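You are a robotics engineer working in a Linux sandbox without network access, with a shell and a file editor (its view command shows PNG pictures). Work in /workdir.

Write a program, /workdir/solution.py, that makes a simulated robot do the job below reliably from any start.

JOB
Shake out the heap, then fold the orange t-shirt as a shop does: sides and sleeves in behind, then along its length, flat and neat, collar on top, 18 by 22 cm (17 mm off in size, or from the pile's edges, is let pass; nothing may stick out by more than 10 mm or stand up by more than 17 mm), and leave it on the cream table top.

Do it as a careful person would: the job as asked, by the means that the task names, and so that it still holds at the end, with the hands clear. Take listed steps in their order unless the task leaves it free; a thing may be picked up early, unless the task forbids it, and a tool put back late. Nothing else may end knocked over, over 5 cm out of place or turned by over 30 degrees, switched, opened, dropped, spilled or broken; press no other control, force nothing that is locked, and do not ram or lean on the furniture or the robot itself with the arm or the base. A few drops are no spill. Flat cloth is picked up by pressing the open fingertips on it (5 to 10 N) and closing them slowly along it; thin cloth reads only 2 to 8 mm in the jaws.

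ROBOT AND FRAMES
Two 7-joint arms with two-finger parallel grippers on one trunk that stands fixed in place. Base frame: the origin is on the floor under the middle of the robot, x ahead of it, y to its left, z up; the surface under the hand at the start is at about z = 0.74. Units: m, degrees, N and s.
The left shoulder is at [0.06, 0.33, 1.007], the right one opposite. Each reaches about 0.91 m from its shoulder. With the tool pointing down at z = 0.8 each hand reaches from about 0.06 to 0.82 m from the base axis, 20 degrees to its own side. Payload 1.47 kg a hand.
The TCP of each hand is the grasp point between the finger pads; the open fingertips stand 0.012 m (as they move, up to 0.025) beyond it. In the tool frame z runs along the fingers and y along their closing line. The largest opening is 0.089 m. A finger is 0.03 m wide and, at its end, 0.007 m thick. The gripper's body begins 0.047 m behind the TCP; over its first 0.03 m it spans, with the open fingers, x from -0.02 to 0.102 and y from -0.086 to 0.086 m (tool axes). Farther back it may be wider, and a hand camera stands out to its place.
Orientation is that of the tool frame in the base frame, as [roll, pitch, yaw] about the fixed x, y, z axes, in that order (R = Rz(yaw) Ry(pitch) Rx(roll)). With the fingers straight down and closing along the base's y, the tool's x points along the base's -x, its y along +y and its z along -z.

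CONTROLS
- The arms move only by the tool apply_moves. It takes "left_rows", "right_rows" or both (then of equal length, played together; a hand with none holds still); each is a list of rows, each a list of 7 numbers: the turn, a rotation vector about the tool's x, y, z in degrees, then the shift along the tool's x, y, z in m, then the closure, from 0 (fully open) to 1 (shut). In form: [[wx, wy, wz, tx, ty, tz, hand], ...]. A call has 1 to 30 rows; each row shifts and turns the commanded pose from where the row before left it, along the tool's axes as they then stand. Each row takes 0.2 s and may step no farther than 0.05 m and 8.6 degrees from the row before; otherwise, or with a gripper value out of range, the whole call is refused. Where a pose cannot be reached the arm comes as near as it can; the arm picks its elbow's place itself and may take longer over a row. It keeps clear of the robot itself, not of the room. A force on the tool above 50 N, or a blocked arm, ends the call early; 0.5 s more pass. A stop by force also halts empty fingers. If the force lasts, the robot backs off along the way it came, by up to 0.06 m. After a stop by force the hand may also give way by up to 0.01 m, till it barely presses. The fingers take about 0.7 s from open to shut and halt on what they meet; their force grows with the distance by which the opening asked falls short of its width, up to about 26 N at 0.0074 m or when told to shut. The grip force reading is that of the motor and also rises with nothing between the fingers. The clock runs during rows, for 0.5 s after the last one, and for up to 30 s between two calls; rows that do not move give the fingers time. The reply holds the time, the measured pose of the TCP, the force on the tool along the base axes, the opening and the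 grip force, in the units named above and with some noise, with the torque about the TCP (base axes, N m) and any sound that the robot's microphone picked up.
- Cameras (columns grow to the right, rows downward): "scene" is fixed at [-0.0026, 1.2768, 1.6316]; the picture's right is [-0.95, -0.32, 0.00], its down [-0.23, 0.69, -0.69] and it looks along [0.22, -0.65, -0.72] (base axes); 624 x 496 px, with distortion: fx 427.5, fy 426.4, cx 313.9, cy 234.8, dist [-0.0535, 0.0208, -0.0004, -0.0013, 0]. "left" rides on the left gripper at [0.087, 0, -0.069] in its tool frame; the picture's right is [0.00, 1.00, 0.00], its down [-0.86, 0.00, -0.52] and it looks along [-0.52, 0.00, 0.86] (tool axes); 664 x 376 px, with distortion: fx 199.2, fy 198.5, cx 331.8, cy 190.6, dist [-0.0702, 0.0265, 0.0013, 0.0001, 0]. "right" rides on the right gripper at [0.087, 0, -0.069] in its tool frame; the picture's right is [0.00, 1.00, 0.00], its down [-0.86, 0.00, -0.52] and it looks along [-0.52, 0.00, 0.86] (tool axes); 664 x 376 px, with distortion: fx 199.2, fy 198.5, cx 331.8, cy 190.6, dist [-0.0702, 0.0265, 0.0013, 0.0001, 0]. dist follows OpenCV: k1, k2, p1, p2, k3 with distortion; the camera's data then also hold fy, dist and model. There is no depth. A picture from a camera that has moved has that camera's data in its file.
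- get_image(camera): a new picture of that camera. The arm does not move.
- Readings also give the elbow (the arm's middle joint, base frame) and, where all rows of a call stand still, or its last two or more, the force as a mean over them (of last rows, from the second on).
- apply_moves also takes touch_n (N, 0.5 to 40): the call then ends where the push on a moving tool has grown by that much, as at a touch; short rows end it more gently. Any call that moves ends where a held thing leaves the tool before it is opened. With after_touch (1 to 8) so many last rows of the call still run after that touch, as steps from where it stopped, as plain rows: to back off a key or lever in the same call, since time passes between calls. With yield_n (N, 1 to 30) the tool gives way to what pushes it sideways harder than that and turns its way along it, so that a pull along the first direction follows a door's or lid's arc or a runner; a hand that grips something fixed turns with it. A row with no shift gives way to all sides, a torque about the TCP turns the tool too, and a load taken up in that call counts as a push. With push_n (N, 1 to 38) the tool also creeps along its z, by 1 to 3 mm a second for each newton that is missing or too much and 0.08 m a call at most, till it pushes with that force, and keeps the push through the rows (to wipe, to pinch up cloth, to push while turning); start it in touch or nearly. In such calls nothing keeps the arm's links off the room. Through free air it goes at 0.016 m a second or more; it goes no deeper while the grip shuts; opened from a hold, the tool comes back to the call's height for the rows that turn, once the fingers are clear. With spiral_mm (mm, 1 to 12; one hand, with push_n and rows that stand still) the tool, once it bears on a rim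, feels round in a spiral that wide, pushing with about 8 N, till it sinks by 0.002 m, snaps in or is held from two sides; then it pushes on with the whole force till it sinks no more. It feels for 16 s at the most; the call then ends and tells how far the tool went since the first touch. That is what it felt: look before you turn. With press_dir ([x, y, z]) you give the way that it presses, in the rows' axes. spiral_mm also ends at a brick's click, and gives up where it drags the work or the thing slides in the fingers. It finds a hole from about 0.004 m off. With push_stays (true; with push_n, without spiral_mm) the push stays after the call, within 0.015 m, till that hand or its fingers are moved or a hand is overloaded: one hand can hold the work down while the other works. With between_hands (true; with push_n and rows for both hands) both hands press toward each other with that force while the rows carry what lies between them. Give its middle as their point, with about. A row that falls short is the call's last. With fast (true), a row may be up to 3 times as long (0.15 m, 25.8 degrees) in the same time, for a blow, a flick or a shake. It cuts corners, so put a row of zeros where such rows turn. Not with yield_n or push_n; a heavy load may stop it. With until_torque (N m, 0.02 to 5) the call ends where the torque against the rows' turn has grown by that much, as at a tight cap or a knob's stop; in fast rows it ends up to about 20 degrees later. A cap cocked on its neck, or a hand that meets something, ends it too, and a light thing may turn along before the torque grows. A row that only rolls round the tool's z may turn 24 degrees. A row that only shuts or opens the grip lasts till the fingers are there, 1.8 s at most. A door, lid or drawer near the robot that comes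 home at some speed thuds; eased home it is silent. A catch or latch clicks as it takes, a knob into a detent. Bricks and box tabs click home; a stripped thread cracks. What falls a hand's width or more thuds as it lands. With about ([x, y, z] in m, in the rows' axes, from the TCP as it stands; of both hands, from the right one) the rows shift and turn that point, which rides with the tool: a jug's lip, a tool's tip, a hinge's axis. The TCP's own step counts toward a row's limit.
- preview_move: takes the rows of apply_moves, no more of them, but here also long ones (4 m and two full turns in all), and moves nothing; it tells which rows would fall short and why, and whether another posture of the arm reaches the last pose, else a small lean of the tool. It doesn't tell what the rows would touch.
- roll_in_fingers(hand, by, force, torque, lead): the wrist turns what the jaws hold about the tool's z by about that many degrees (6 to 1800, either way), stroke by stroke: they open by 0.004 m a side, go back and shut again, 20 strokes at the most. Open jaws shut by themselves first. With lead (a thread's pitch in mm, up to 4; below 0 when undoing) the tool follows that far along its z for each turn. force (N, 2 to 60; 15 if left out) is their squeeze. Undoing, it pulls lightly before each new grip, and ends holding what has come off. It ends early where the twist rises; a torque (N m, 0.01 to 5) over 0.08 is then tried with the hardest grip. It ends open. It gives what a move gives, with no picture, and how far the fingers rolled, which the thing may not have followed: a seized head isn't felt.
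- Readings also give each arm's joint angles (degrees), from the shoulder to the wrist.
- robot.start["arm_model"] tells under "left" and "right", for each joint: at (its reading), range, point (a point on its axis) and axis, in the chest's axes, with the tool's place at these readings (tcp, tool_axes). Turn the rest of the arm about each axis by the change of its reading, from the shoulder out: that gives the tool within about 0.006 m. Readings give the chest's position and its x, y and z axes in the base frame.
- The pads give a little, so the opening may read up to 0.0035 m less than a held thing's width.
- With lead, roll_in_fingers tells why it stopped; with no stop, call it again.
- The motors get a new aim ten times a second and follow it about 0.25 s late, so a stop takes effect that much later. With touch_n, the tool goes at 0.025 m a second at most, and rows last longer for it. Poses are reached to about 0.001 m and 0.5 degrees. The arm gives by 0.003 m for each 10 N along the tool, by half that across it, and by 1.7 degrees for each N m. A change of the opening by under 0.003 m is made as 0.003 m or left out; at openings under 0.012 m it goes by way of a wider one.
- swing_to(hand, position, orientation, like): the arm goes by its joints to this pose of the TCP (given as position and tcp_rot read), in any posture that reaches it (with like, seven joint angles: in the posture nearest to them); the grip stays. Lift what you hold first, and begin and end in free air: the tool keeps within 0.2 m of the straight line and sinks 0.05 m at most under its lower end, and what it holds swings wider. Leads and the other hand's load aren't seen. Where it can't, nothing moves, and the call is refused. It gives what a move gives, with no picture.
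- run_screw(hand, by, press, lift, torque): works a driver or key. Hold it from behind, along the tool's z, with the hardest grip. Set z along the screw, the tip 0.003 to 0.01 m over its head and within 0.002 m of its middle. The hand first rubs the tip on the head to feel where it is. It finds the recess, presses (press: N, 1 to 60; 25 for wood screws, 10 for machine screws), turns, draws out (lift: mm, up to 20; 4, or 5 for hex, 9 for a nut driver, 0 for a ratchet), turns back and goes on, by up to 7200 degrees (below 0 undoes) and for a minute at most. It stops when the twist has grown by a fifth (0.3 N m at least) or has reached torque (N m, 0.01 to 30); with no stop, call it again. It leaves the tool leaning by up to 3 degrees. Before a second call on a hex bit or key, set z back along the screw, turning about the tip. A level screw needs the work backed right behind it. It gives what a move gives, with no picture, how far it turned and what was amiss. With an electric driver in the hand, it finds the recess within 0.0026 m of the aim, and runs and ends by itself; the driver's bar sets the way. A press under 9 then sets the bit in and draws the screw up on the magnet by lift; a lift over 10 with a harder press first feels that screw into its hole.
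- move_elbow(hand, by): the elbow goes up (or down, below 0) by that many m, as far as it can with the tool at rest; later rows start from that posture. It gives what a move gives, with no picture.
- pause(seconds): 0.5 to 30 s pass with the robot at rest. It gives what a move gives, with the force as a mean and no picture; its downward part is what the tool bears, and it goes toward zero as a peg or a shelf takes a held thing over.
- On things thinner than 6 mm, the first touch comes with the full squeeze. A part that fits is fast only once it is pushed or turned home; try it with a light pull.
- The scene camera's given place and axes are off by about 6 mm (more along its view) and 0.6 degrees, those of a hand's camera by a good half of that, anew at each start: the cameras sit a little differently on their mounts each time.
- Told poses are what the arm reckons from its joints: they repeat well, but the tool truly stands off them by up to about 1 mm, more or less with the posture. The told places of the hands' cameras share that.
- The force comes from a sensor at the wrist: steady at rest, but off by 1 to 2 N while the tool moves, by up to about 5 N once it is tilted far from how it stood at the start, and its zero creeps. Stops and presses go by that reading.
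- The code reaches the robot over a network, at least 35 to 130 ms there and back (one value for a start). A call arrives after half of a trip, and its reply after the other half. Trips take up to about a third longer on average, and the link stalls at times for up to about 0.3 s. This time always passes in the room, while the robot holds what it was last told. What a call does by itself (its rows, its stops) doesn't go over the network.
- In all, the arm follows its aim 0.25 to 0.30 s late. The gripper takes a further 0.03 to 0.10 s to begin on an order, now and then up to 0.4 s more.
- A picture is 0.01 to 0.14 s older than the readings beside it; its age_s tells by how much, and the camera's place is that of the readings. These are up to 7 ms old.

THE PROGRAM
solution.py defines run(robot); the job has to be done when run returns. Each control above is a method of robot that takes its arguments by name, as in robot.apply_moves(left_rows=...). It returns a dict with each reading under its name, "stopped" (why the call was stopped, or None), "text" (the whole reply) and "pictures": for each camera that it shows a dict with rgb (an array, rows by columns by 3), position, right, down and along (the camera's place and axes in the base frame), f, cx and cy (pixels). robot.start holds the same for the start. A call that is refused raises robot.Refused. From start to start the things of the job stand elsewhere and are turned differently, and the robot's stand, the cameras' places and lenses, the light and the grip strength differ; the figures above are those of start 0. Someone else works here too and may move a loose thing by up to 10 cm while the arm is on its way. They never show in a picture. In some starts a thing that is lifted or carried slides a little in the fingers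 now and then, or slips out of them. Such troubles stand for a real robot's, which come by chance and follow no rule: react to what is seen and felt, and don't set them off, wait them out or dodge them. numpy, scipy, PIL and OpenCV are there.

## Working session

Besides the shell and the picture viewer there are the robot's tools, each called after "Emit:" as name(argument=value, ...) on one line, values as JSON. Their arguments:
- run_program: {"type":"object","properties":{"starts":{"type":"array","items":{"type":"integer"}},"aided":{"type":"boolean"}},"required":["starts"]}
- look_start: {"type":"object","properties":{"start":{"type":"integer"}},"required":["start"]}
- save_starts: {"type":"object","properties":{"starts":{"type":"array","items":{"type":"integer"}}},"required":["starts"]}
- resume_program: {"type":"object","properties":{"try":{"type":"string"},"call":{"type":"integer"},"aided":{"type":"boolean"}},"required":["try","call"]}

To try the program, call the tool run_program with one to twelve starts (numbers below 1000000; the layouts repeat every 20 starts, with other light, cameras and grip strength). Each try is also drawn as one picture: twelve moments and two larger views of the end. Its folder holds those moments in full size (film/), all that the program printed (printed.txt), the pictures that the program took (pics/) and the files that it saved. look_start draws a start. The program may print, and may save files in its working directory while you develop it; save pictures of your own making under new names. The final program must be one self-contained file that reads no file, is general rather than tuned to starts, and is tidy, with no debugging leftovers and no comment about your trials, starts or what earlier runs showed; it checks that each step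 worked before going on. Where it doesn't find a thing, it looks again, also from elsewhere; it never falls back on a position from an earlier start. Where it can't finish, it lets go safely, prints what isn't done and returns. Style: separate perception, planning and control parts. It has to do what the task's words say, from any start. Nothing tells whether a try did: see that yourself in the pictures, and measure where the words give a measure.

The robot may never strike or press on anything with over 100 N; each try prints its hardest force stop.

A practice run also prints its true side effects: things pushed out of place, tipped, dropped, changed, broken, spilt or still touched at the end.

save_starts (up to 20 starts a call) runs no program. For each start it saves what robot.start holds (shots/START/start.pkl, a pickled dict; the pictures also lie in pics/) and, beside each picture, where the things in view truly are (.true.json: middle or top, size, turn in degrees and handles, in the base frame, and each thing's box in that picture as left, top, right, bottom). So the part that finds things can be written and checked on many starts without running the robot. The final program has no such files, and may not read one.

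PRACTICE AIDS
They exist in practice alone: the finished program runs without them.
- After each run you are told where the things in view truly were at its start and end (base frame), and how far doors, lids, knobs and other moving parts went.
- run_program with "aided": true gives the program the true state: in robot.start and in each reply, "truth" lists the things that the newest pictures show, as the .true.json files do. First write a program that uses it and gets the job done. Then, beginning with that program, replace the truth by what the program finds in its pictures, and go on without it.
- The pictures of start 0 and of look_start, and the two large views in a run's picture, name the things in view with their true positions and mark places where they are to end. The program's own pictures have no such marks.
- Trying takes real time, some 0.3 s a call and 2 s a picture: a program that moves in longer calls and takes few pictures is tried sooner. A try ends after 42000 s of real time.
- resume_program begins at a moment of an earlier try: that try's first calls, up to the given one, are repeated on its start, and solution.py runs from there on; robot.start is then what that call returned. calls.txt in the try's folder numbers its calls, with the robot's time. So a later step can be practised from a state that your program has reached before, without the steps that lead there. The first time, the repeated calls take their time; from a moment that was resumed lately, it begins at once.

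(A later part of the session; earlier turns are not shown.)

View /workdir/tmp/a.png

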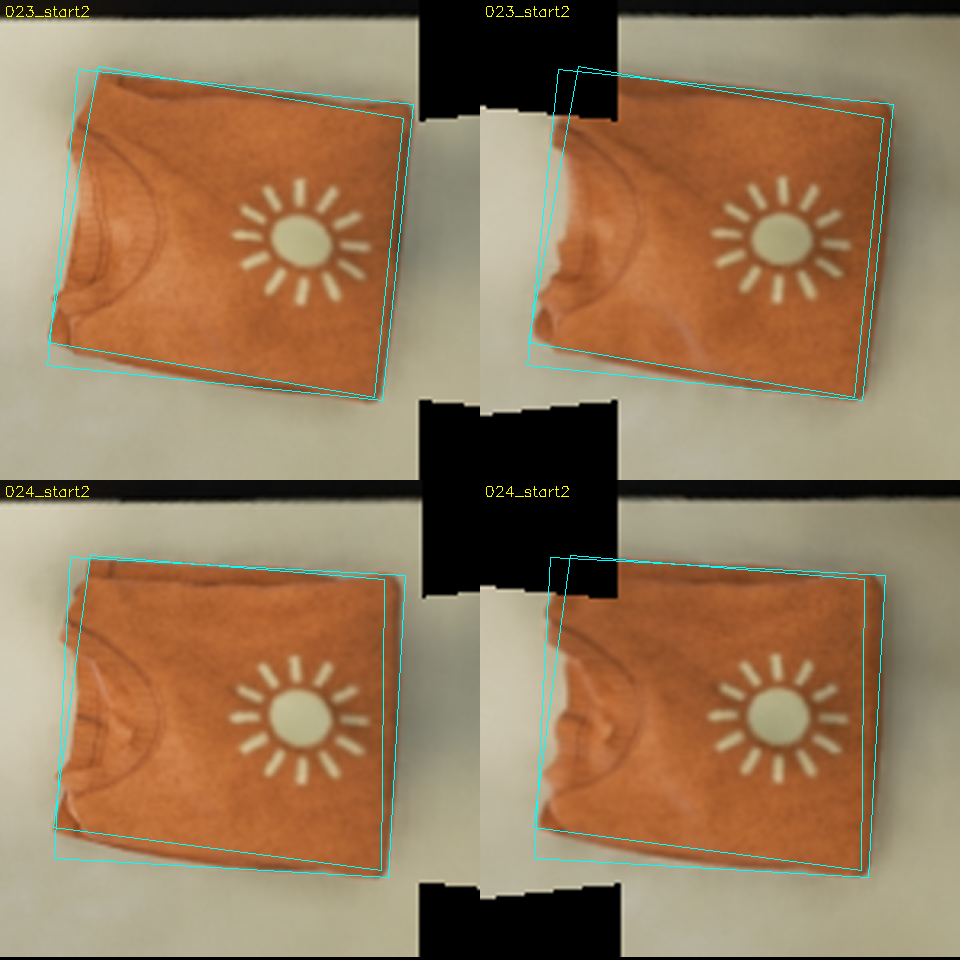

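View /workdir/runs/023_start2/film.png

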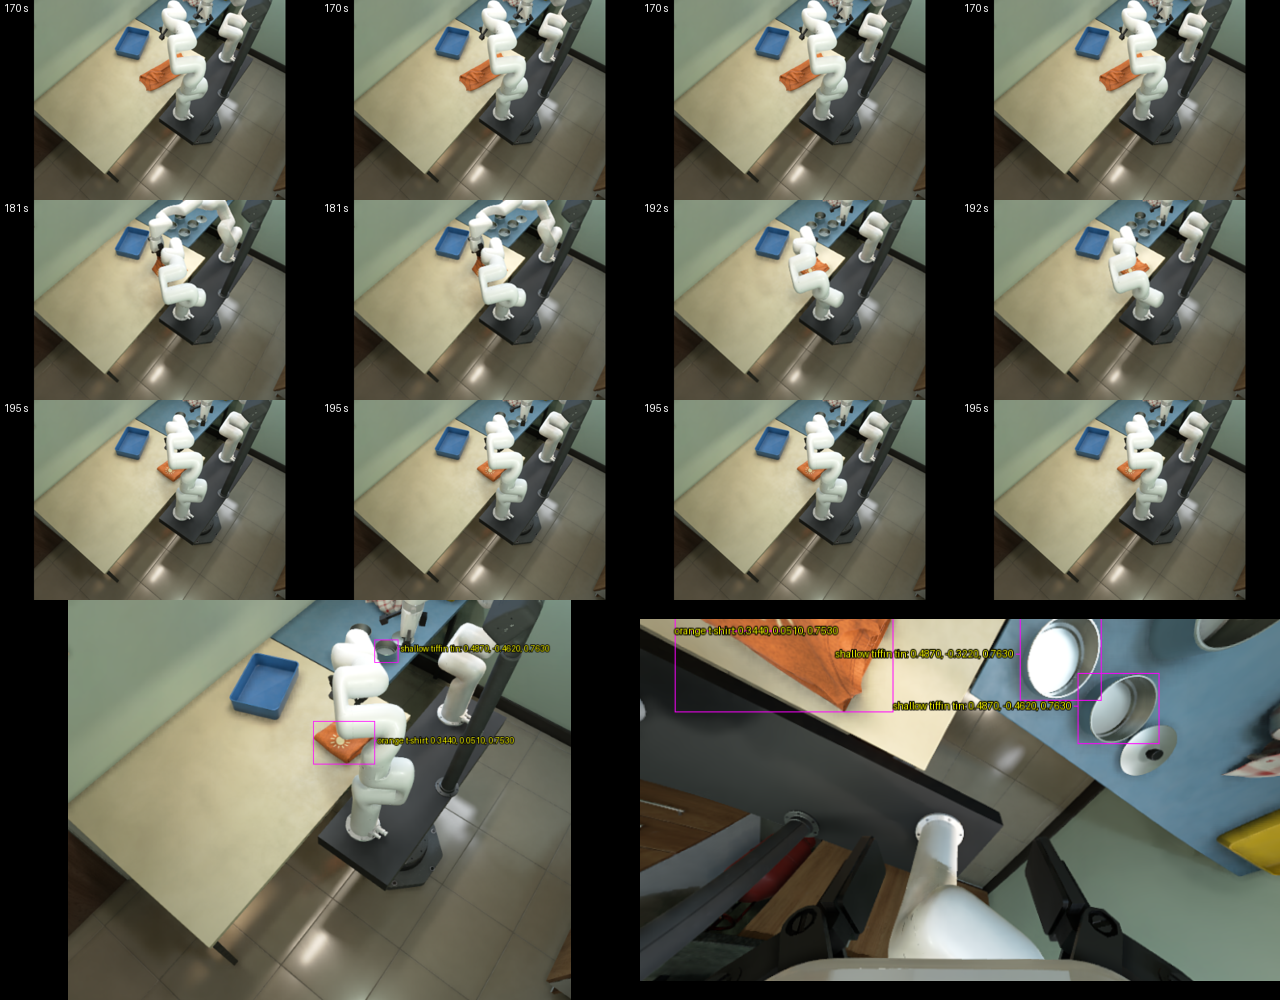

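```bash
cd /workdir && cat dev/exp4.py dev/exp5.py dev/exp6.py dev/exp7.py dev/exp8.py; ls runs; cat tools/dry.py tools/fake.py
```

```text
def look(a, hand, centre, facing, height=0.45):
    f = wrist_facing(hand, centre, facing)
    a.motion(True).to(**{hand: dict(xy=np.asarray(centre)-0.07*unit(f)+0.03*unit(f), z=TABLE_Z+height-0.08, facing=f, lean=10*unit(f), width=OPEN)}).run()
    return a.picture(hand)

def hover(a, spots, w):
    m = a.motion(True)
    m.to(**{h: dict(xy=p, z=TABLE_Z+0.16, facing=wrist_facing(h, p, f), lean=(0, 0), width=w) for h, (p, f) in spots.items()})
    return m.run()

def pinch(a, spots, w):
    hover(a, spots, w)
    a.motion().all(spots, z=TABLE_Z+fingertip(w)+0.005).run()
    m = a.motion().all(spots, rows=2)
    for k in range(4): m.all(spots, turn=0.7*(-1)**k, width=w*(3-k)/4)
    m.all(spots, turn=0.7).all(spots, turn=-0.7).run(push_n=7)
    return all(a.width(h) > 0.0015 for h in spots)

def grip_at(h, tip, inward, mode):
    if mode == 'tan': return tip+0.018*inward, heading(-inward)
    f = min((heading(inward)+90, heading(inward)-90), key=lambda f: abs(wrist_facing(h, tip, f)-bearing(h, tip)-(-80 if h == 'right' else 80)))
    return tip+0.012*inward, f

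def shake(a, hands, kind, way=(1, 0)):
    if kind == 'none': return
    v = np.array([0, 0, -0.1]) if kind == 'vert' else np.array([*way, 0])*0.12
    m = a.motion(True)
    for k in range(2): m.all(hands, by=v).all(hands).all(hands, by=-v).all(hands)
    m.run()

def release(m, hands, away):
    m.all(hands, by=(0, 0, 0.002), width=0.045, rows=1).all(hands, turn=0.7).all(hands, turn=-0.7)
    m.to(**{h: dict(by=(*(0.03*away[h]), 0.05)) for h in hands}).all(hands, by=(0, 0, 0.07))

PARK = dict(left=dict(xy=(0.35, 0.72), z=1.05, lean=(0, 0), width=OPEN), right=dict(xy=(0.3, -0.25), z=1.05, lean=(0, 0), width=OPEN))

def strip(a, spy, P, tip, inward):
    ok = pinch(a, dict(left=grip_at('left', tip, inward, P['mode'])), P['w'])
    m = a.motion().to(left=dict(z=1.0)).to(left=dict(xy=(0.42, 0.2), z=1.3, facing=a.aim['left'].facing*0.6+36)).run()
    a.picture('scene'); shake(a, ['left'], P['shake']); a.picture('scene')
    a.motion().to(left=dict(xy=(0.40, 0.08), z=1.3)).to(left=dict(xy=(0.40, 0.60), z=0.80, lean=(0, 0), facing=90)).to(left=dict(xy=(0.40, 0.64), z=0.785), rows=2).run()
    a.picture('scene')
    mask = cloth_mask([look(a, 'right', (0.40, 0.22), -10, 0.40)])
    far = max(tips(mask), key=lambda t: length(t[0]-a.aim['left'].xy))
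    spy.say('far tip', far, length(far[0]-a.aim['left'].xy))
    return far

def spread(a, spy, P, span):
    hands = HANDS
    a.motion().all(hands, by=(0, 0, 0.12)).to(left=dict(xy=(0.42, 0.05+span), z=1.2, facing=P['lf']), right=dict(xy=(0.42, 0.05), z=1.2, facing=P['rf'])).run()
    a.motion().to(left=dict(by=(0, 0.2, 0))).run(touch_n=2.0)
    spy.say('span', length(a.aim['left'].xy-a.aim['right'].xy))
    a.motion().to(left=dict(by=(0, -0.012, 0))).run()
    a.picture('scene'); shake(a, hands, P['shake2']); a.picture('scene')
    m = a.motion().all(hands, by=(0.22, 0, -0.02), lean=(20, 0)).all(hands, by=(-0.39, 0, -0.385), lean=(0, 0)).all(hands, by=(-0.025, 0, -0.02))
    release(m, hands, dict(left=np.array([0, 1]), right=np.array([0, -1])))
    m.run()
    a.motion(True).to(right=PARK['right']).run()
    pics = [look(a, 'left', (0.42, 0.3), 0, 0.5)]; a.picture('scene')
    return cloth_mask(pics)

def body(spy, P):
    a = Arms(spy)
    c = GRID[cloth_mask([spy.start['pictures']['left']])].mean(0)
    a.motion(True).to(right=dict(PARK['right'], facing=-10)).run()
    pics = [look(a, 'left', c+d, 90, 0.36) for d in (np.array([-0.1, 0]), np.array([0.06, 0]))]
    mask = cloth_mask(pics)
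    tip, inward, cover = min(tips(mask), key=lambda t: t[2]); spy.say('tips', tips(mask))
    tip, inward, _ = strip(a, spy, P, tip, inward)
    if P['twice']:
        m = a.motion(); release(m, ['left'], dict(left=np.array([0, 1]))); m.run()
        a.motion(True).to(right=PARK['right']).run()
        tip, inward, _ = strip(a, spy, P, tip, inward)
    pinch(a, dict(right=grip_at('right', tip, inward, P['mode'])), P['w'])
    P['lf'], P['rf'] = a.aim['left'].facing, a.aim['right'].facing
    mask = spread(a, spy, P, length(a.aim['left'].xy-a.aim['right'].xy)-0.01)
    oc = np.array(spy.truth['own_corners'])[:, :2]; c = GRID[mask].mean(0)
    pair = oc[:2] if oc[2:, 0].max() < 0.32 else oc[2:]
    pair = sorted(pair, key=lambda p: length(p-SHOULDER['right'][:2]))
    spy.say('pair', pair)
    if length(pair[0]-pair[1]) < 0.2 or length(pair[0]-SHOULDER['right'][:2]) > 0.76: return
    spots = {h: grip_at(h, p, direction(direction(c-p)+direction(q-p)), 'tan') for h, p, q in (('right', *pair), ('left', *pair[::-1]))}
    hover(a, dict(left=spots['left']), P['w'])
    pinch(a, spots, P['w'])
    P['lf'], P['rf'] = 90, -90
    spread(a, spy, P, length(a.aim['left'].xy-a.aim['right'].xy)-0.01)

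def params(no):
    k = STARTS.index(no)
    return dict(mode=('tan', 'rad')[k % 2], w=0.05, shake=('vert', 'horiz', 'none')[k % 3], shake2=('horiz', 'vert')[k//2 % 2], twice=k >= 6)
STARTS = [0, 2, 3, 5, 8, 1, 9, 4, 6, 10, 7, 12]
def run(robot):
    spy = Spy(robot, 75*60); P = params(start_number()); spy.say(P)
    try: body(spy, P)
    except TimeoutError: spy.say('timeout')


def seen(a, spy, centre=(0.46, 0.27), height=0.52):
    pics = survey(a, np.array(centre), height); a.picture('scene')
    mask = cloth_mask(pics); frame, score = fit_pattern(mask)
    spy.say('fit', frame, round(score, 2))
    return mask, frame, score

def body(spy, P):
    a = Arms(spy)
    mask, frame, score = seen(a, spy)
    fold_side(a, frame, 1, False)
    mask, f2, score = seen(a, spy)
    fold_side(a, f2 if length(f2.origin-frame.origin) < 0.03 else frame, -1, True)
    mask, f2, score = seen(a, spy)
    loc = frame.local(GRID[mask]); mid = np.median(loc[:, 1]); spy.say('strip', loc.min(0), loc.max(0), mid)
    col = loc[abs(loc[:, 1]-mid) < 0.01, 0]
    g = Grip(frame.place([col.max(), mid]), -frame.axes[0], 0.03)
    fold(a, dict(left=g), dict(left=frame.place([col.min()+0.04, mid])), dict(left=0.018), frame.angle-90, lift=0.55, steps=14)
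    seen(a, spy, frame.place([0.11, 0]), 0.35)

def run(robot):
    no = int(os.getcwd().split('/')[-1][:3])
    spy = Spy(robot, 75*60); P = {}; spy.say(P, time.time())
    try: body(spy, P)
    except TimeoutError: spy.say('timeout')


def run(robot):
    spy = Spy(robot, 20*60); a = Arms(spy)
    def both(frame, u, half, lf, z, lean=0, w=0.05, splay=0):
        return dict(left=dict(xy=frame.place([u, half]), z=z, facing=lf, lean=lean*frame.axes[0]-splay*frame.axes[1], width=w),
                    right=dict(xy=frame.place([u, -half]), z=z, facing=frame.angle-90, lean=lean*frame.axes[0], width=w))
    def go(label, **kw):
        ok = a.motion().to(**kw).run()
        spy.say('>>', label, ok, [np.round(a.measured(h, 0).xy-kw[h]['xy'], 3) for h in kw], [np.round(spy.last[h+'_joint angles']).tolist() for h in kw])
    f = Frame(np.array([0.29, -0.09]), 65.0)
    a.motion(True).to(right=PARK['right']).run()
    a.motion(True).to(left=both(f, 0.4, 0.11, -25, 0.15)['left']).run()
    for half in (0.11, 0.085, 0.075, 0.068, 0.06):
        go(f'toward {half}', **both(f, 0.39, half, -25, 0.02))
    go('back', **both(f, 0.39, 0.075, -25, 0.03, w=0))
    go('mid', **both(f, 0.2, 0.075, -25, 0.12, 20, 0))
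    go('end', **both(f, 0.05, 0.075, -25, 0.03, 40, 0))
    go('end0', **both(f, 0.02, 0.075, -25, 0.03, 0, 0.04))
    a.motion().all(HANDS, by=(0, 0, 0.15)).run()
    a.motion(True).to(right=PARK['right']).run()
    f = Frame(np.array([0.38, -0.10]), 95.0)
    a.motion(True).to(left=both(f, 0.38, 0.09, -175, 0.15)['left']).run()
    for half in (0.09, 0.07, 0.06):
        go(f'apart {half}', **both(f, 0.385, half, -175, 0.02))
    go('mid', **both(f, 0.2, 0.068, -175, 0.12, 20, 0))
    go('end', **both(f, 0.05, 0.068, -175, 0.03, 40, 0))
    go('end0', **both(f, 0.02, 0.068, -175, 0.03, 0, 0.04))
    a.motion().all(HANDS, by=(0, 0, 0.1)).run()


def strip_frame(mask, guess):
    cells = GRID[mask]
    centre, (w, h), turn = cv2.minAreaRect(cells.astype(np.float32))
    angle = turn if w > h else turn + 90
    angle = guess + (angle - guess + 90) % 180 - 90
    frame = Frame(np.array(centre), angle)
    for _ in range(2):
        loc = frame.local(cells)
        us = np.arange(-0.18, 0.18, 0.01)
        sides = np.array([[loc[abs(loc[:, 0] - u) < 0.005, 1].min(), loc[abs(loc[:, 0] - u) < 0.005, 1].max()] for u in us])
        slope, mid = np.polyfit(us, sides.mean(1), 1)
        frame = Frame(frame.place([0, mid]), frame.angle + np.degrees(slope))
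    loc = frame.local(cells)
    hem = np.median([loc[abs(loc[:, 1] - v) < 0.003, 0].min() for v in np.arange(-0.07, 0.071, 0.01)])
    return Frame(frame.place([hem, 0]), frame.angle), loc[:, 0].max() - hem, np.diff(sides).ravel()[[2, 17, -3]]

def seen(a, spy, centre=(0.46, 0.27), height=0.52):
    pics = survey(a, np.array(centre), height); a.picture('scene')
    return cloth_mask(pics)

def body(spy, P):
    a = Arms(spy)
    if P['from'] <= 80:
        fold_side(a, Frame(np.array([0.3712, 0.0833]), 72.38), -1, True, sweep=0.015)
        mask = seen(a, spy, (0.44, 0.28), 0.45)
        frame, l, w = strip_frame(mask, 70); spy.say('strip', frame, l, w)
    slide(a, frame, Frame(np.array([0.305, -0.10]), 75.0))
    mask = seen(a, spy, (0.37, 0.11), 0.42)
    frame, l, w = strip_frame(mask, 70); spy.say('strip', frame, l, w)
    fold_length(a, frame, lift=0.6)
    seen(a, spy, frame.place([0.11, 0]), 0.32)

def run(robot):
    no = int(os.getcwd().split('/')[-1][:3])
    spy = Spy(robot, 75*60); P = {'from': 80}; spy.say(P, time.time())
    try: body(spy, P)
    except TimeoutError: spy.say('timeout')


def raised(width):
    """How much higher the fingertips stand at this opening than when shut."""
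    return FINGERTIP + 0.030 - np.sqrt(0.055 ** 2 - (width / 2 - 0.009) ** 2)

def seen(a, spy, centre=(0.46, 0.27), height=0.52):
    pics = survey(a, np.array(centre), height); a.picture('scene')
    return cloth_mask(pics)

def body(spy, P):
    a = Arms(spy)
    frame = Frame(np.array([0.3076, -0.0976]), 73.97); w = -frame.axes[0]
    H = HANDS
    if P == 0:
        m = a.motion().all(H, by=(*(0.010*w), 0.008), width=0.03, rows=2).all(H, turn=0.7).all(H, turn=-0.7)
        m.all(H, by=(*(0.02*w), 0), rows=2).all(H, by=(*(0.02*w), -0.008), rows=2).all(H, by=(*(0.015*w), 0), rows=2).all(H, by=(0, 0, 0.09)).run()
    if P == 1:
        m = a.motion().all(H, by=(*(0.008*w), 0.003), width=0.03, rows=2).all(H, turn=0.7).all(H, turn=-0.7).all(H, by=(0, 0, 0.05))
        m.all(H, by=(*(-0.04*w), 0), width=0, rows=2).all(H, z=0.018).run()
        a.picture('left')
        m = a.motion()
        for k in range(1, 7):
            m.all(H, by=(*(0.007*w), 0), z=0.018-raised(0.014*k), width=0.014*k)
        m.all(H, turn=0.7).all(H, turn=-0.7).run()
        a.picture('left')
        a.motion().all(H, by=(0, 0, 0.09)).run()
    a.picture('left'); a.picture('right')
    a.motion(True).to(right=PARK['right']).run()
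    look(a, 'left', frame.place([0.11, 0]), 90, 0.3); a.picture('scene')

def run(robot):
    no = int(os.getcwd().split('/')[-1][:3])
    spy = Spy(robot, 75*60); P = no-19; spy.say(P, time.time())
    try: body(spy, P)
    except TimeoutError: spy.say('timeout')
002_start14
003_start3
004_start0
004_start1
004_start10
004_start16
004_start2
004_start3
004_start4
004_start5
004_start6
004_start7
004_start8
004_start9
005_start6
006_start0
006_start1
006_start10
006_start12
006_start2
006_start3
006_start4
006_start5
006_start6
006_start7
006_start8
006_start9
007_start2
008_start8
009_start2
010_start2
011_start2
012_start2
013_start2
014_start2
015_start2
016_start2
017_start14
018_start2
019_start2
020_start2
021_start2
022_start2
023_start2
024_start2
"""Dry run of solution.py with canned pictures: python3 tools/dry.py pkl [pkl...] (each survey takes the next)."""
import sys, os, pickle, numpy as np
sys.path[:0]=['/workdir','/workdir/tools']
from fake import Fake
D='/workdir/tmp/%03d_start2'%int(os.environ.get('NO',1))
files=[os.path.abspath(f) for f in sys.argv[2:]]
os.makedirs(D,exist_ok=True); os.chdir(D)
import solution
class F(Fake):
    k=0
    def get_image(s,camera):
        d=dict(s.cur); p=pickle.load(open(files[min(s.k,len(files)-1)],'rb'))[0]; d['pictures']={camera:p}
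        if camera!='scene': s.k+=1
        return d
solution.run(F(2,ik=sys.argv[1]=='ik')); print(open('log.txt').read())
"""Dry run without physics: checks row limits and reach."""
import sys, pickle, json, numpy as np, os
sys.path.insert(0,'/workdir/tools'); import kin
from scipy.spatial.transform import Rotation as Rot
class Fake:
    class Refused(Exception): pass
    def __init__(s,no,truth=None,ik=True):
        s.start=pickle.load(open(f'/workdir/shots/{no}/start.pkl','rb')); s.ik=ik
        s.start['truth']=json.load(open(f'/workdir/shots/{no}/pics/000_scene.true.json'))['things']
        s.cur=dict(s.start); s.q={h:np.array(s.start[h+'_joint angles']) for h in ('left','right')}; s.truth=truth
    def apply_moves(s,fast=False,**kw):
        s.cur=dict(s.cur); k=3 if fast else 1
        for h in ('left','right'):
            rows=kw.get(h+'_rows')
            if not rows: continue
            assert 1<=len(rows)<=30; n=len(rows)
            p=np.array(s.cur[h+'_position']); r=Rot.from_euler('xyz',s.cur[h+'_tcp_rot'],degrees=True)
            for i,row in enumerate(rows):
                assert np.linalg.norm(row[:3])<=8.6*k and np.linalg.norm(row[3:6])<=0.05*k and 0<=row[6]<=1,row
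                p=p+r.apply(row[3:6]); r=r*Rot.from_rotvec(row[:3],degrees=True)
                if s.ik and (i%2==0 or i==n-1):
                    s.q[h],e,a=kin.ik(h,p,r.as_matrix(),s.q[h])
                    if e>0.002 or a>1: print('   !! reach',h,i,p.round(3),round(e,3),round(a,1),s.q[h].round())
            s.cur[h+'_position']=[round(float(v),4) for v in p]; s.cur[h+'_tcp_rot']=list(r.as_euler('xyz',degrees=True)); s.cur[h+'_width']=round(max(0.004,0.089*(1-row[6])),4)
            s.cur[h+'_joint angles']=list(s.q[h].round(1))
        s.cur['clock']=round(s.cur['clock']+0.2*n+0.6,1); s.cur['pictures']={}; s.cur['text']=''
        return s.cur
    def pause(s,seconds): return s.cur
    def get_image(s,camera):
        d=dict(s.cur); d['pictures']={c:s.start['pictures']['left'] for c in ('left','right','scene')}
        if s.truth: d['truth']=[s.truth]
        return d
```

```bash
cd /workdir && cat dev/act.py; cat tools/mont.py; cat runs/016_start2/log.txt runs/018_start2/log.txt | cut -c1-220
```

```text
GAPE = 0.05
PARK = dict(left=dict(xy=(0.35, 0.72), z=0.3, lean=(0, 0), width=OPEN),
            right=dict(xy=(0.3, -0.25), z=0.3, lean=(0, 0), width=OPEN))


@dataclass(frozen=True)
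class Grip:
    """A place on the cloth's edge, the way from it into the cloth, and how much of that is taken."""
    edge: np.ndarray
    inward: np.ndarray
    bite: float = 0.03
    lead: float = 0.025
    lean: tuple = (0, 0)

    @property
    def point(self):
        return self.edge + self.bite * self.inward


def look(arms, hand, centre, facing, height=0.45):
    facing = wrist_facing(hand, centre, facing)
    arms.motion(True).to(**{hand: dict(xy=np.asarray(centre) - 0.05 * unit(facing), z=height - 0.11, facing=facing,
                                       lean=10 * unit(facing), width=OPEN)}).run()
    return arms.picture(hand)


def survey(arms, centre, height=0.52):
    if length(arms.aim["right"].xy - PARK["right"]["xy"]) > 0.02:
        arms.motion(True).to(right=PARK["right"]).run()
    return [look(arms, "left", centre + 0.03 * unit(facing), facing, height) for facing in (-90, 90)]


def hover(arms, grips, facing):
    motion = arms.motion(True)
    goals = {}
    for hand, grip in grips.items():
        side = heading(grip.inward) + 90
        side = facing + (side - facing + 90) % 180 - 90
        goals[hand] = dict(xy=grip.point - grip.lead * grip.inward, z=0.12, facing=side, lean=grip.lean, width=GAPE)
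    for hand, goal in goals.items():
        motion.to(**{hand: goal})
    return motion.run()


def pinch(arms, grips, facing, force=7):
    hover(arms, grips, facing)
    arms.motion().all(grips, z=0.003).run()
    arms.motion().all(grips, rows=2).to(rows=4, **{hand: dict(xy=grip.point, width=0) for hand, grip in grips.items()}
                                        ).all(grips, turn=0.7).all(grips, turn=-0.7).run(push_n=force)
    return all(arms.width(hand) > 0.0015 for hand in grips)


def release(motion, hands, away, sweep=0.025):
    motion.all(hands, by=(*(0.018 * away), 0), width=0.04, rows=2).all(hands, turn=0.7).all(hands, turn=-0.7)
    motion.all(hands, by=(*(sweep * away), 0.004), rows=2)
    return motion.all(hands, by=(0, 0, 0.09))


def shake(arms, hands, way):
    motion = arms.motion(True)
    for _ in range(2):
        motion.all(hands, by=(*(0.12 * way), 0)).all(hands).all(hands, by=(*(-0.12 * way), 0)).all(hands)
    motion.run()


def lay(arms, frame, held, trail, shaking=True, drag=0.02, back=0.12, away=None):
    """Hangs the shirt from the `held` points so that `trail` points down, and lays it into `frame`."""
    ends = {h: frame.place(held[h]) for h in HANDS}
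    depth = {h: ((PATTERN - held[h]) @ trail).max() for h in HANDS}
    way = trail @ frame.axes
    turn = (heading(ends["left"] - ends["right"]) - heading(arms.aim["left"].xy - arms.aim["right"].xy) + 180) % 360 - 180

    def stage(laid, ahead=0.0, above=0.0, **change):
        return {h: dict(xy=ends[h] + (max(depth[h] - laid, 0) + ahead) * way, z=max(depth[h] - laid, 0) + above, **change)
                for h in HANDS}

    arms.motion().all(HANDS, by=(0, 0, 0.10)).to(**stage(0, -back, 0.03, turn=turn)).run()
    arms.picture("scene")
    if shaking:
        shake(arms, HANDS, way)
    arms.motion().to(**stage(0, drag, 0.015)).run()
    arms.picture("scene")
    motion = arms.motion()
    for laid in sorted(depth.values()):
        motion.to(**stage(laid, drag, 0.015, lean=(0, 0)))
    motion.to(rows=2, **stage(1, 0, 0.008))
    release(motion, HANDS, -way if away is None else away).run()


def fold(arms, grips, targets, heights, facing, lift=0.8, steps=10, sweep=0.025):
    if not pinch(arms, grips, facing):
        return False
    for part in np.array_split(np.linspace(0, np.pi, steps + 1)[1:], [int(0.6 * steps)]):
        motion = arms.motion()
        for t in part:
            share = (1 - np.cos(t)) / 2
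            motion.to(**{h: dict(xy=g.point + share * (targets[h] - g.point), lean=g.lean,
                                 z=heights[h] * min(1, 2 * t / np.pi) + lift * np.sin(t) * length(targets[h] - g.point) / 2)
                         for h, g in grips.items()})
        motion.run()
        arms.picture("scene")
        for hand in grips: arms.picture(hand)
    release(arms.motion(), grips, next(iter(grips.values())).inward, sweep).run()
    return True


def side_grips(frame, side, bite=0.03):
    inward = -side * frame.axes[1]
    return dict(left=Grip(frame.place(np.multiply(SLEEVE, [1, side]) - [0.005, 0]), inward, bite),
                right=Grip(frame.place(np.multiply(HEM, [1, side]) + [0.014, 0]), inward, bite))


def fold_side(arms, frame, side, second, crease=0.088, **options):
    grips = side_grips(frame, side)
    targets = {h: frame.place(frame.local(g.point) * [1, -1] + [0, 2 * side * crease]) for h, g in grips.items()}
    return fold(arms, grips, targets, dict(right=0.011, left=0.014 if second else 0.009), frame.angle, **options)


def slide(arms, frame, goal, at=0.03):
    """Presses the right hand's fingertips on the strip's hem and draws it along into the frame `goal`."""
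    arms.motion(True).to(right=dict(xy=frame.place([at, 0]), z=0.1, facing=frame.angle, lean=(0, 0), width=OPEN)).run()
    arms.motion().to(right=dict(z=-0.006)).run()
    arms.motion().to(rows=3, right={}).to(step=0.02, right=dict(xy=goal.place([at, 0]), facing=goal.angle)).run(push_n=4)
    arms.motion().to(right=dict(z=0.1)).run()


def fold_length(arms, frame, bite=0.04, over=0.004, splay=8, **options):
    grips = {hand: Grip(frame.place([0.422, 0.07 * side]), -frame.axes[0], bite, lean=-splay * side * frame.axes[1])
             for hand, side in (("left", 1), ("right", -1))}
    targets = {h: frame.place(frame.local(g.point) * [-1, 1] + [0.43 - over, 0]) for h, g in grips.items()}
    return fold(arms, grips, targets, dict(left=0.018, right=0.018), frame.angle - 90, steps=14, **options)
import sys, cv2, numpy as np
def mont(files, out, cols=4, w=None, labels=None):
    ims=[cv2.imread(f) if isinstance(f,str) else f for f in files]
    if w: ims=[cv2.resize(i,(w,int(i.shape[0]*w/i.shape[1])),interpolation=cv2.INTER_AREA) for i in ims]
    H=max(i.shape[0] for i in ims); W=max(i.shape[1] for i in ims)
    rows=(len(ims)+cols-1)//cols
    o=np.zeros((rows*H,cols*W,3),np.uint8)
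    for k,i in enumerate(ims):
        i=i.copy()
        if labels: cv2.putText(i,str(labels[k]),(4,16),0,0.5,(0,255,255),1)
        o[k//cols*H:k//cols*H+i.shape[0],k%cols*W:k%cols*W+i.shape[1]]=i
    cv2.imwrite(out,o)
if __name__=="__main__":
    mont(sys.argv[4:],sys.argv[1],int(sys.argv[2]),int(sys.argv[3]) or None,[f.split('/')[-1] for f in sys.argv[4:]])
{} 1798539104.5212886
1 apply 9r 5/2.5 t110.5 l[0.46, 0.294, 1.174] F[-0.3, 0.3, -0.8] w88.8 
2 pic left [[0.511, 0.033, 0.742], [0.24, 0.134, 0.763], [0.251, 0.46, 0.747], [0.701, 0.318, 0.744]] [0.504, 0.478, 0.742] 0.766 0.97
3 apply 9r 5/2.5 t113.0 l[0.46, 0.246, 1.174] F[0.5, -0.4, -0.1] w88.8 
4 pic left [[0.511, 0.033, 0.742], [0.24, 0.134, 0.763], [0.251, 0.46, 0.747], [0.701, 0.318, 0.744]] [0.504, 0.478, 0.742] 0.766 0.97
5 pic scene [[0.511, 0.033, 0.742], [0.24, 0.134, 0.763], [0.251, 0.46, 0.747], [0.701, 0.318, 0.744]] [0.504, 0.478, 0.742] 0.766 0.97
fit Frame(origin=array([0.3666455 , 0.08731381]), angle=70.5587840939882) 0.8
6 apply 8r 8/3.9 t116.9 l[0.241, 0.467, 0.885] F[-0.3, -0.3, -0.6] w49.5 r[0.228, 0.15, 0.884] F[-0.1, -0.4, 0.2] w50.2 
7 apply 3r 17/2.0 t118.9 l[0.24, 0.465, 0.768] F[-0.1, -0.2, -0.1] w49.5 r[0.227, 0.151, 0.768] F[-0.2, -0.1, 0.2] w50.2 
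8 apply 8r 39/2.3 t121.2 l[0.265, 0.459, 0.768] F[-0.2, -0.4, 5.6] w2.6 r[0.252, 0.145, 0.767] F[-1.5, -0.4, 8.4] w2.6 
9 apply 10r 59/3.5 t124.7 l[0.511, 0.369, 0.773] F[0.0, -0.8, 0.4] w2.6 r[0.326, 0.114, 0.77] F[-0.4, 0.5, 3.5] w2.6 
10 pic scene [[0.507, 0.034, 0.742], [0.322, 0.103, 0.764], [0.512, 0.369, 0.751], [0.697, 0.318, 0.744]] [0.504, 0.482, 0.742] 0.765 0.75
11 apply 8r 33/3.1 t127.8 l[0.553, 0.354, 0.866] F[-0.2, 0.4, -0.2] w39.6 r[0.366, 0.1, 0.862] F[0.0, -0.1, 0.5] w40.3 
12 apply 4r 3/1.4 t129.2 r[0.3, -0.25, 1.064] F[-0.3, -0.4, 1.4] w88.8 
13 apply 8r 5/2.2 t131.4 l[0.46, 0.295, 1.174] F[-0.5, 0.0, -0.6] w88.4 
14 pic left [[0.517, 0.037, 0.742], [0.354, 0.092, 0.747], [0.529, 0.369, 0.746], [0.697, 0.318, 0.744]] [0.504, 0.482, 0.742] 0.765 0.75
15 apply 9r 5/2.5 t133.9 l[0.46, 0.246, 1.174] F[-0.1, -0.1, 0.1] w88.4 
16 pic left [[0.517, 0.037, 0.742], [0.354, 0.092, 0.747], [0.529, 0.369, 0.746], [0.697, 0.318, 0.744]] [0.504, 0.482, 0.742] 0.765 0.75
17 pic scene [[0.517, 0.037, 0.742], [0.354, 0.092, 0.747], [0.529, 0.369, 0.746], [0.697, 0.318, 0.744]] [0.504, 0.482, 0.742] 0.765 0.75
fit Frame(origin=array([0.37119354, 0.08325542]), angle=72.37677410854222) 0.5
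18 apply 8r 8/3.8 t137.7 l[0.7, 0.308, 0.885] F[0.1, -0.3, -0.3] w50.5 r[0.52, 0.051, 0.887] F[-0.2, -0.2, 0.2] w50.5 
19 apply 3r 15/2.1 t139.8 l[0.7, 0.31, 0.768] F[0.0, -0.2, -0.6] w50.5 r[0.521, 0.052, 0.767] F[-0.1, -0.2, 0.2] w50.5 
20 apply 8r 36/2.2 t142.0 l[0.679, 0.317, 0.767] F[1.0, -0.1, 6.5] w2.3 r[0.497, 0.059, 0.767] F[1.0, -1.1, 7.8] w4.0 
21 apply 10r 57/3.4 t145.4 l[0.422, 0.397, 0.775] F[0.4, -0.1, 0.0] w2.3 r[0.422, 0.082, 0.771] F[-0.6, -0.2, 1.9] w2.6 
22 pic scene [[0.417, 0.067, 0.746], [0.352, 0.092, 0.747], [0.519, 0.371, 0.757], [0.424, 0.403, 0.75]] [0.506, 0.481, 0.742] 0.771 0.51
23 apply 8r 33/3.1 t148.5 l[0.381, 0.411, 0.869] F[0.1, -0.3, -0.3] w40.3 r[0.381, 0.095, 0.863] F[0.0, -0.2, -0.1] w39.6 
24 apply 4r 5/2.3 t150.8 r[0.299, -0.25, 1.064] F[0.0, -0.3, -0.2] w88.4 
25 apply 8r 6/2.3 t153.1 l[0.461, 0.295, 1.174] F[-0.7, -0.2, -0.2] w88.4 
26 pic left [[0.389, 0.078, 0.755], [0.342, 0.1, 0.747], [0.522, 0.369, 0.755], [0.416, 0.407, 0.756]] [0.507, 0.48, 0.742] 0.768 0.51
27 apply 9r 6/2.5 t155.6 l[0.46, 0.246, 1.174] F[0.4, 0.0, -0.1] w88.4 
28 pic left [[0.389, 0.078, 0.755], [0.342, 0.1, 0.747], [0.522, 0.369, 0.755], [0.416, 0.407, 0.756]] [0.507, 0.48, 0.742] 0.768 0.51
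29 pic scene [[0.389, 0.078, 0.755], [0.342, 0.1, 0.747], [0.522, 0.369, 0.755], [0.416, 0.407, 0.756]] [0.507, 0.48, 0.742] 0.768 0.51
fit Frame(origin=array([0.43301639, 0.50553627]), angle=-107.7181935836977) 0.26
strip [-0.01043856 -0.08547014] [0.42644306 0.09635944] 0.00450092442018414
30 apply 6r 6/2.6 t158.2 l[0.499, 0.475, 0.884] F[-0.3, 0.0, -0.6] w50.5 
31 apply 3r 6/1.2 t159.4 l[0.5, 0.477, 0.767] F[-0.3, -0.1, -0.6] w50.2 
32 apply 8r 36/2.3 t161.7 l[0.493, 0.453, 0.766] F[-0.2, 0.8, 7.2] w3.6 
33 apply 14r 57/3.4 t165.1 l[0.371, 0.122, 0.779] F[0.0, 0.3, -0.3] w2.3 
34 pic scene [[0.389, 0.069, 0.755], [0.333, 0.095, 0.747], [0.449, 0.198, 0.76], [0.388, 0.274, 0.759]] [0.377, 0.121, 0.754] 0.806 0.27
35 apply 8r 33/2.2 t167.3 l[0.357, 0.082, 0.873] F[-0.3, -0.2, 0.1] w39.9 
36 apply 4r 3/1.5 t168.8 l[0.404, 0.215, 1.004] F[-0.8, 0.1, -0.6] w88.8 
37 pic left [[0.389, 0.069, 0.755], [0.333, 0.095, 0.747], [0.452, 0.199, 0.761], [0.39, 0.278, 0.755]] [0.373, 0.11, 0.759] 0.804 0.28
38 apply 9r 6/2.5 t171.3 l[0.404, 0.166, 1.004] F[-0.2, 0.2, -0.5] w88.8 
39 pic left [[0.389, 0.069, 0.755], [0.333, 0.095, 0.747], [0.452, 0.199, 0.761], [0.39, 0.278, 0.755]] [0.373, 0.11, 0.759] 0.804 0.28
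40 pic scene [[0.389, 0.069, 0.755], [0.333, 0.095, 0.747], [0.452, 0.199, 0.761], [0.39, 0.278, 0.755]] [0.373, 0.11, 0.759] 0.804 0.28
fit Frame(origin=array([0.41288202, 0.05560332]), angle=68.30076269642997) 0.21
{'from': 80} 1798540912.5254357
1 apply 8r 6/2.4 t136.4 l[0.7, 0.309, 0.884] F[0.6, -0.1, -0.4] w50.2 r[0.52, 0.052, 0.885] F[-0.3, -0.4, 0.4] w50.5 
2 apply 3r 16/2.0 t138.4 l[0.7, 0.309, 0.768] F[-0.5, -0.2, -0.6] w50.2 r[0.52, 0.051, 0.769] F[-0.4, 0.2, 0.3] w50.5 
3 apply 8r 38/2.3 t140.7 l[0.679, 0.317, 0.767] F[0.5, -0.5, 7.1] w2.3 r[0.497, 0.06, 0.767] F[1.5, -0.5, 7.7] w3.3 
4 apply 6r 35/1.8 t142.5 l[0.509, 0.369, 0.874] F[-0.2, -0.5, -0.3] w2.3 r[0.447, 0.073, 0.799] F[-0.1, -0.2, 0.3] w3.3 
5 pic scene [[0.442, 0.059, 0.774], [0.353, 0.092, 0.747], [0.53, 0.369, 0.747], [0.512, 0.375, 0.85]] [0.506, 0.481, 0.742] 0.861 0.56
6 pic left [[0.442, 0.059, 0.774], [0.353, 0.092, 0.747], [0.53, 0.369, 0.747], [0.512, 0.376, 0.85]] [0.506, 0.481, 0.742] 0.861 0.56
7 pic right [[0.442, 0.059, 0.774], [0.353, 0.092, 0.747], [0.53, 0.369, 0.746], [0.512, 0.376, 0.85]] [0.506, 0.481, 0.742] 0.861 0.56
8 apply 4r 27/1.6 t144.1 l[0.425, 0.397, 0.779] F[0.4, -0.2, -0.1] w2.3 r[0.423, 0.081, 0.776] F[-0.1, -0.2, 0.5] w3.3 
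9 pic scene [[0.419, 0.067, 0.75], [0.353, 0.092, 0.747], [0.527, 0.37, 0.755], [0.427, 0.403, 0.754]] [0.506, 0.481, 0.742] 0.771 0.51
10 pic left [[0.419, 0.067, 0.75], [0.353, 0.092, 0.747], [0.527, 0.37, 0.755], [0.427, 0.402, 0.754]] [0.506, 0.481, 0.742] 0.771 0.51
11 pic right [[0.419, 0.067, 0.75], [0.353, 0.092, 0.747], [0.527, 0.37, 0.755], [0.427, 0.402, 0.754]] [0.506, 0.481, 0.742] 0.771 0.51
12 apply 8r 36/3.2 t147.3 l[0.393, 0.406, 0.871] F[0.2, 0.0, -0.4] w39.9 r[0.393, 0.092, 0.868] F[0.0, -0.2, 0.0] w39.6 
13 apply 4r 4/1.5 t148.8 r[0.298, -0.25, 1.064] F[0.0, -0.3, 0.7] w88.4 
14 apply 8r 8/3.0 t151.8 l[0.438, 0.304, 1.104] F[-0.4, -0.1, -0.5] w88.8 
15 pic left [[0.409, 0.071, 0.752], [0.353, 0.092, 0.747], [0.529, 0.37, 0.753], [0.42, 0.401, 0.757]] [0.506, 0.481, 0.742] 0.768 0.52
16 apply 9r 7/2.5 t154.3 l[0.44, 0.257, 1.104] F[0.1, 0.2, 0.0] w88.8 
17 pic left [[0.409, 0.071, 0.752], [0.353, 0.092, 0.747], [0.529, 0.37, 0.753], [0.42, 0.401, 0.757]] [0.506, 0.481, 0.742] 0.768 0.52
18 pic scene [[0.409, 0.071, 0.752], [0.353, 0.092, 0.747], [0.529, 0.37, 0.753], [0.42, 0.401, 0.757]] [0.506, 0.481, 0.742] 0.768 0.52
strip Frame(origin=array([0.37196007, 0.08057277]), angle=np.float64(72.25534892989877)) 0.4333149103741275 [0.18149412 0.17905544 0.17463615]
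19 apply 4r 6/2.6 t156.9 r[0.382, 0.109, 0.865] F[-0.1, -0.4, 0.1] w88.4 
20 apply 3r 9/1.2 t158.1 r[0.38, 0.108, 0.759] F[-0.4, -0.2, 1.1] w88.4 
21 apply 13r 69/3.2 t161.3 r[0.313, -0.07, 0.757] F[0.8, 1.0, 5.6] w88.8 
22 apply 3r 20/2.1 t163.4 r[0.312, -0.07, 0.862] F[-0.1, -0.5, 0.2] w88.4 
23 apply 3r 4/1.2 t164.6 r[0.3, -0.25, 1.064] F[0.2, 0.4, 0.2] w88.4 
24 apply 9r 6/2.4 t167.0 l[0.369, 0.134, 1.074] F[-0.8, 0.0, -0.4] w88.8 
25 pic left [[0.343, -0.106, 0.753], [0.287, -0.087, 0.747], [0.456, 0.199, 0.753], [0.346, 0.227, 0.757]] [0.431, 0.311, 0.742] 0.768 0.52
26 apply 9r 6/2.5 t169.5 l[0.37, 0.086, 1.074] F[0.2, 0.1, -0.2] w88.8 
27 pic left [[0.343, -0.106, 0.753], [0.287, -0.087, 0.747], [0.456, 0.199, 0.753], [0.346, 0.227, 0.757]] [0.431, 0.311, 0.742] 0.768 0.52
28 pic scene [[0.343, -0.106, 0.753], [0.287, -0.087, 0.747], [0.456, 0.199, 0.753], [0.346, 0.227, 0.757]] [0.431, 0.311, 0.742] 0.768 0.52
strip Frame(origin=array([ 0.30759907, -0.09758614]), angle=np.float64(73.9689166305776)) 0.4360538417072073 [0.18077473 0.17856719 0.1747225 ]
29 apply 11r 9/3.6 t173.1 l[0.35, 0.314, 0.884] F[-0.6, -0.2, -0.2] w50.5 r[0.487, 0.269, 0.884] F[0.2, -0.1, -0.1] w49.5 
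30 apply 3r 9/1.2 t174.3 l[0.35, 0.314, 0.768] F[-0.5, -0.7, 1.1] w50.5 r[0.488, 0.268, 0.771] F[-0.6, -1.7, 5.6] w50.5 
31 apply 8r 47/2.2 t176.5 l[0.345, 0.29, 0.769] F[0.1, 1.9, 9.6] w5.0 r[0.48, 0.248, 0.769] F[-0.2, 0.2, 9.0] w2.3 
32 apply 9r 59/2.4 t178.9 l[0.282, 0.09, 0.877] F[0.2, -0.4, 0.0] w5.0 r[0.426, 0.05, 0.876] F[-0.6, -0.2, -0.1] w2.3 
33 pic scene [[0.355, -0.095, 0.753], [0.298, -0.076, 0.747], [0.412, 0.061, 0.796], [0.337, 0.029, 0.765]] [0.359, 0.083, 0.854] 0.88 0.3
34 pic left [[0.355, -0.095, 0.753], [0.298, -0.076, 0.747], [0.412, 0.061, 0.796], [0.337, 0.029, 0.765]] [0.359, 0.083, 0.853] 0.88 0.3
35 pic right [[0.355, -0.095, 0.753], [0.298, -0.076, 0.747], [0.412, 0.061, 0.797], [0.334, 0.03, 0.766]] [0.359, 0.083, 0.853] 0.88 0.3
36 apply 6r 47/2.1 t181.0 l[0.25, -0.034, 0.782] F[-0.2, -0.6, 2.0] w5.0 r[0.39, -0.076, 0.782] F[-0.6, -0.3, 2.4] w2.3 
37 pic scene [[0.354, -0.093, 0.755], [0.298, -0.078, 0.747], [0.389, -0.028, 0.757], [0.319, 0.0, 0.745]] [0.325, -0.044, 0.768] 0.786 0.25
38 pic left [[0.354, -0.093, 0.755], [0.298, -0.078, 0.747], [0.389, -0.028, 0.757], [0.319, 0.0, 0.745]] [0.325, -0.044, 0.768] 0.786 0.25
39 pic right [[0.354, -0.093, 0.755], [0.298, -0.078, 0.747], [0.389, -0.028, 0.757], [0.319, 0.0, 0.745]] [0.325, -0.044, 0.768] 0.786 0.25
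40 apply 8r 56/2.4 t183.4 l[0.237, -0.076, 0.875] F[-0.3, -0.1, -0.6] w39.9 r[0.378, -0.118, 0.876] F[0.4, -0.9, 0.2] w39.9 
41 apply 2r 13/1.9 t185.3 r[0.302, -0.247, 1.065] F[0.0, -0.5, 0.1] w88.8 
42 apply 4r 6/2.2 t187.5 l[0.337, 0.031, 0.974] F[-0.2, -0.2, -0.5] w88.8 
43 pic left [[0.354, -0.094, 0.754], [0.304, -0.078, 0.746], [0.391, -0.027, 0.758], [0.321, 0.002, 0.745]] [0.322, -0.057, 0.77] 0.788 0.25
44 apply 9r 8/3.5 t191.0 l[0.339, -0.015, 0.974] F[0.4, -0.3, -0.2] w88.8 
45 pic left [[0.354, -0.094, 0.754], [0.304, -0.078, 0.746], [0.391, -0.027, 0.758], [0.321, 0.002, 0.745]] [0.322, -0.057, 0.77] 0.788 0.25
46 pic scene [[0.354, -0.094, 0.754], [0.304, -0.078, 0.746], [0.391, -0.027, 0.758], [0.321, 0.002, 0.745]] [0.322, -0.057, 0.77] 0.788 0.25
```

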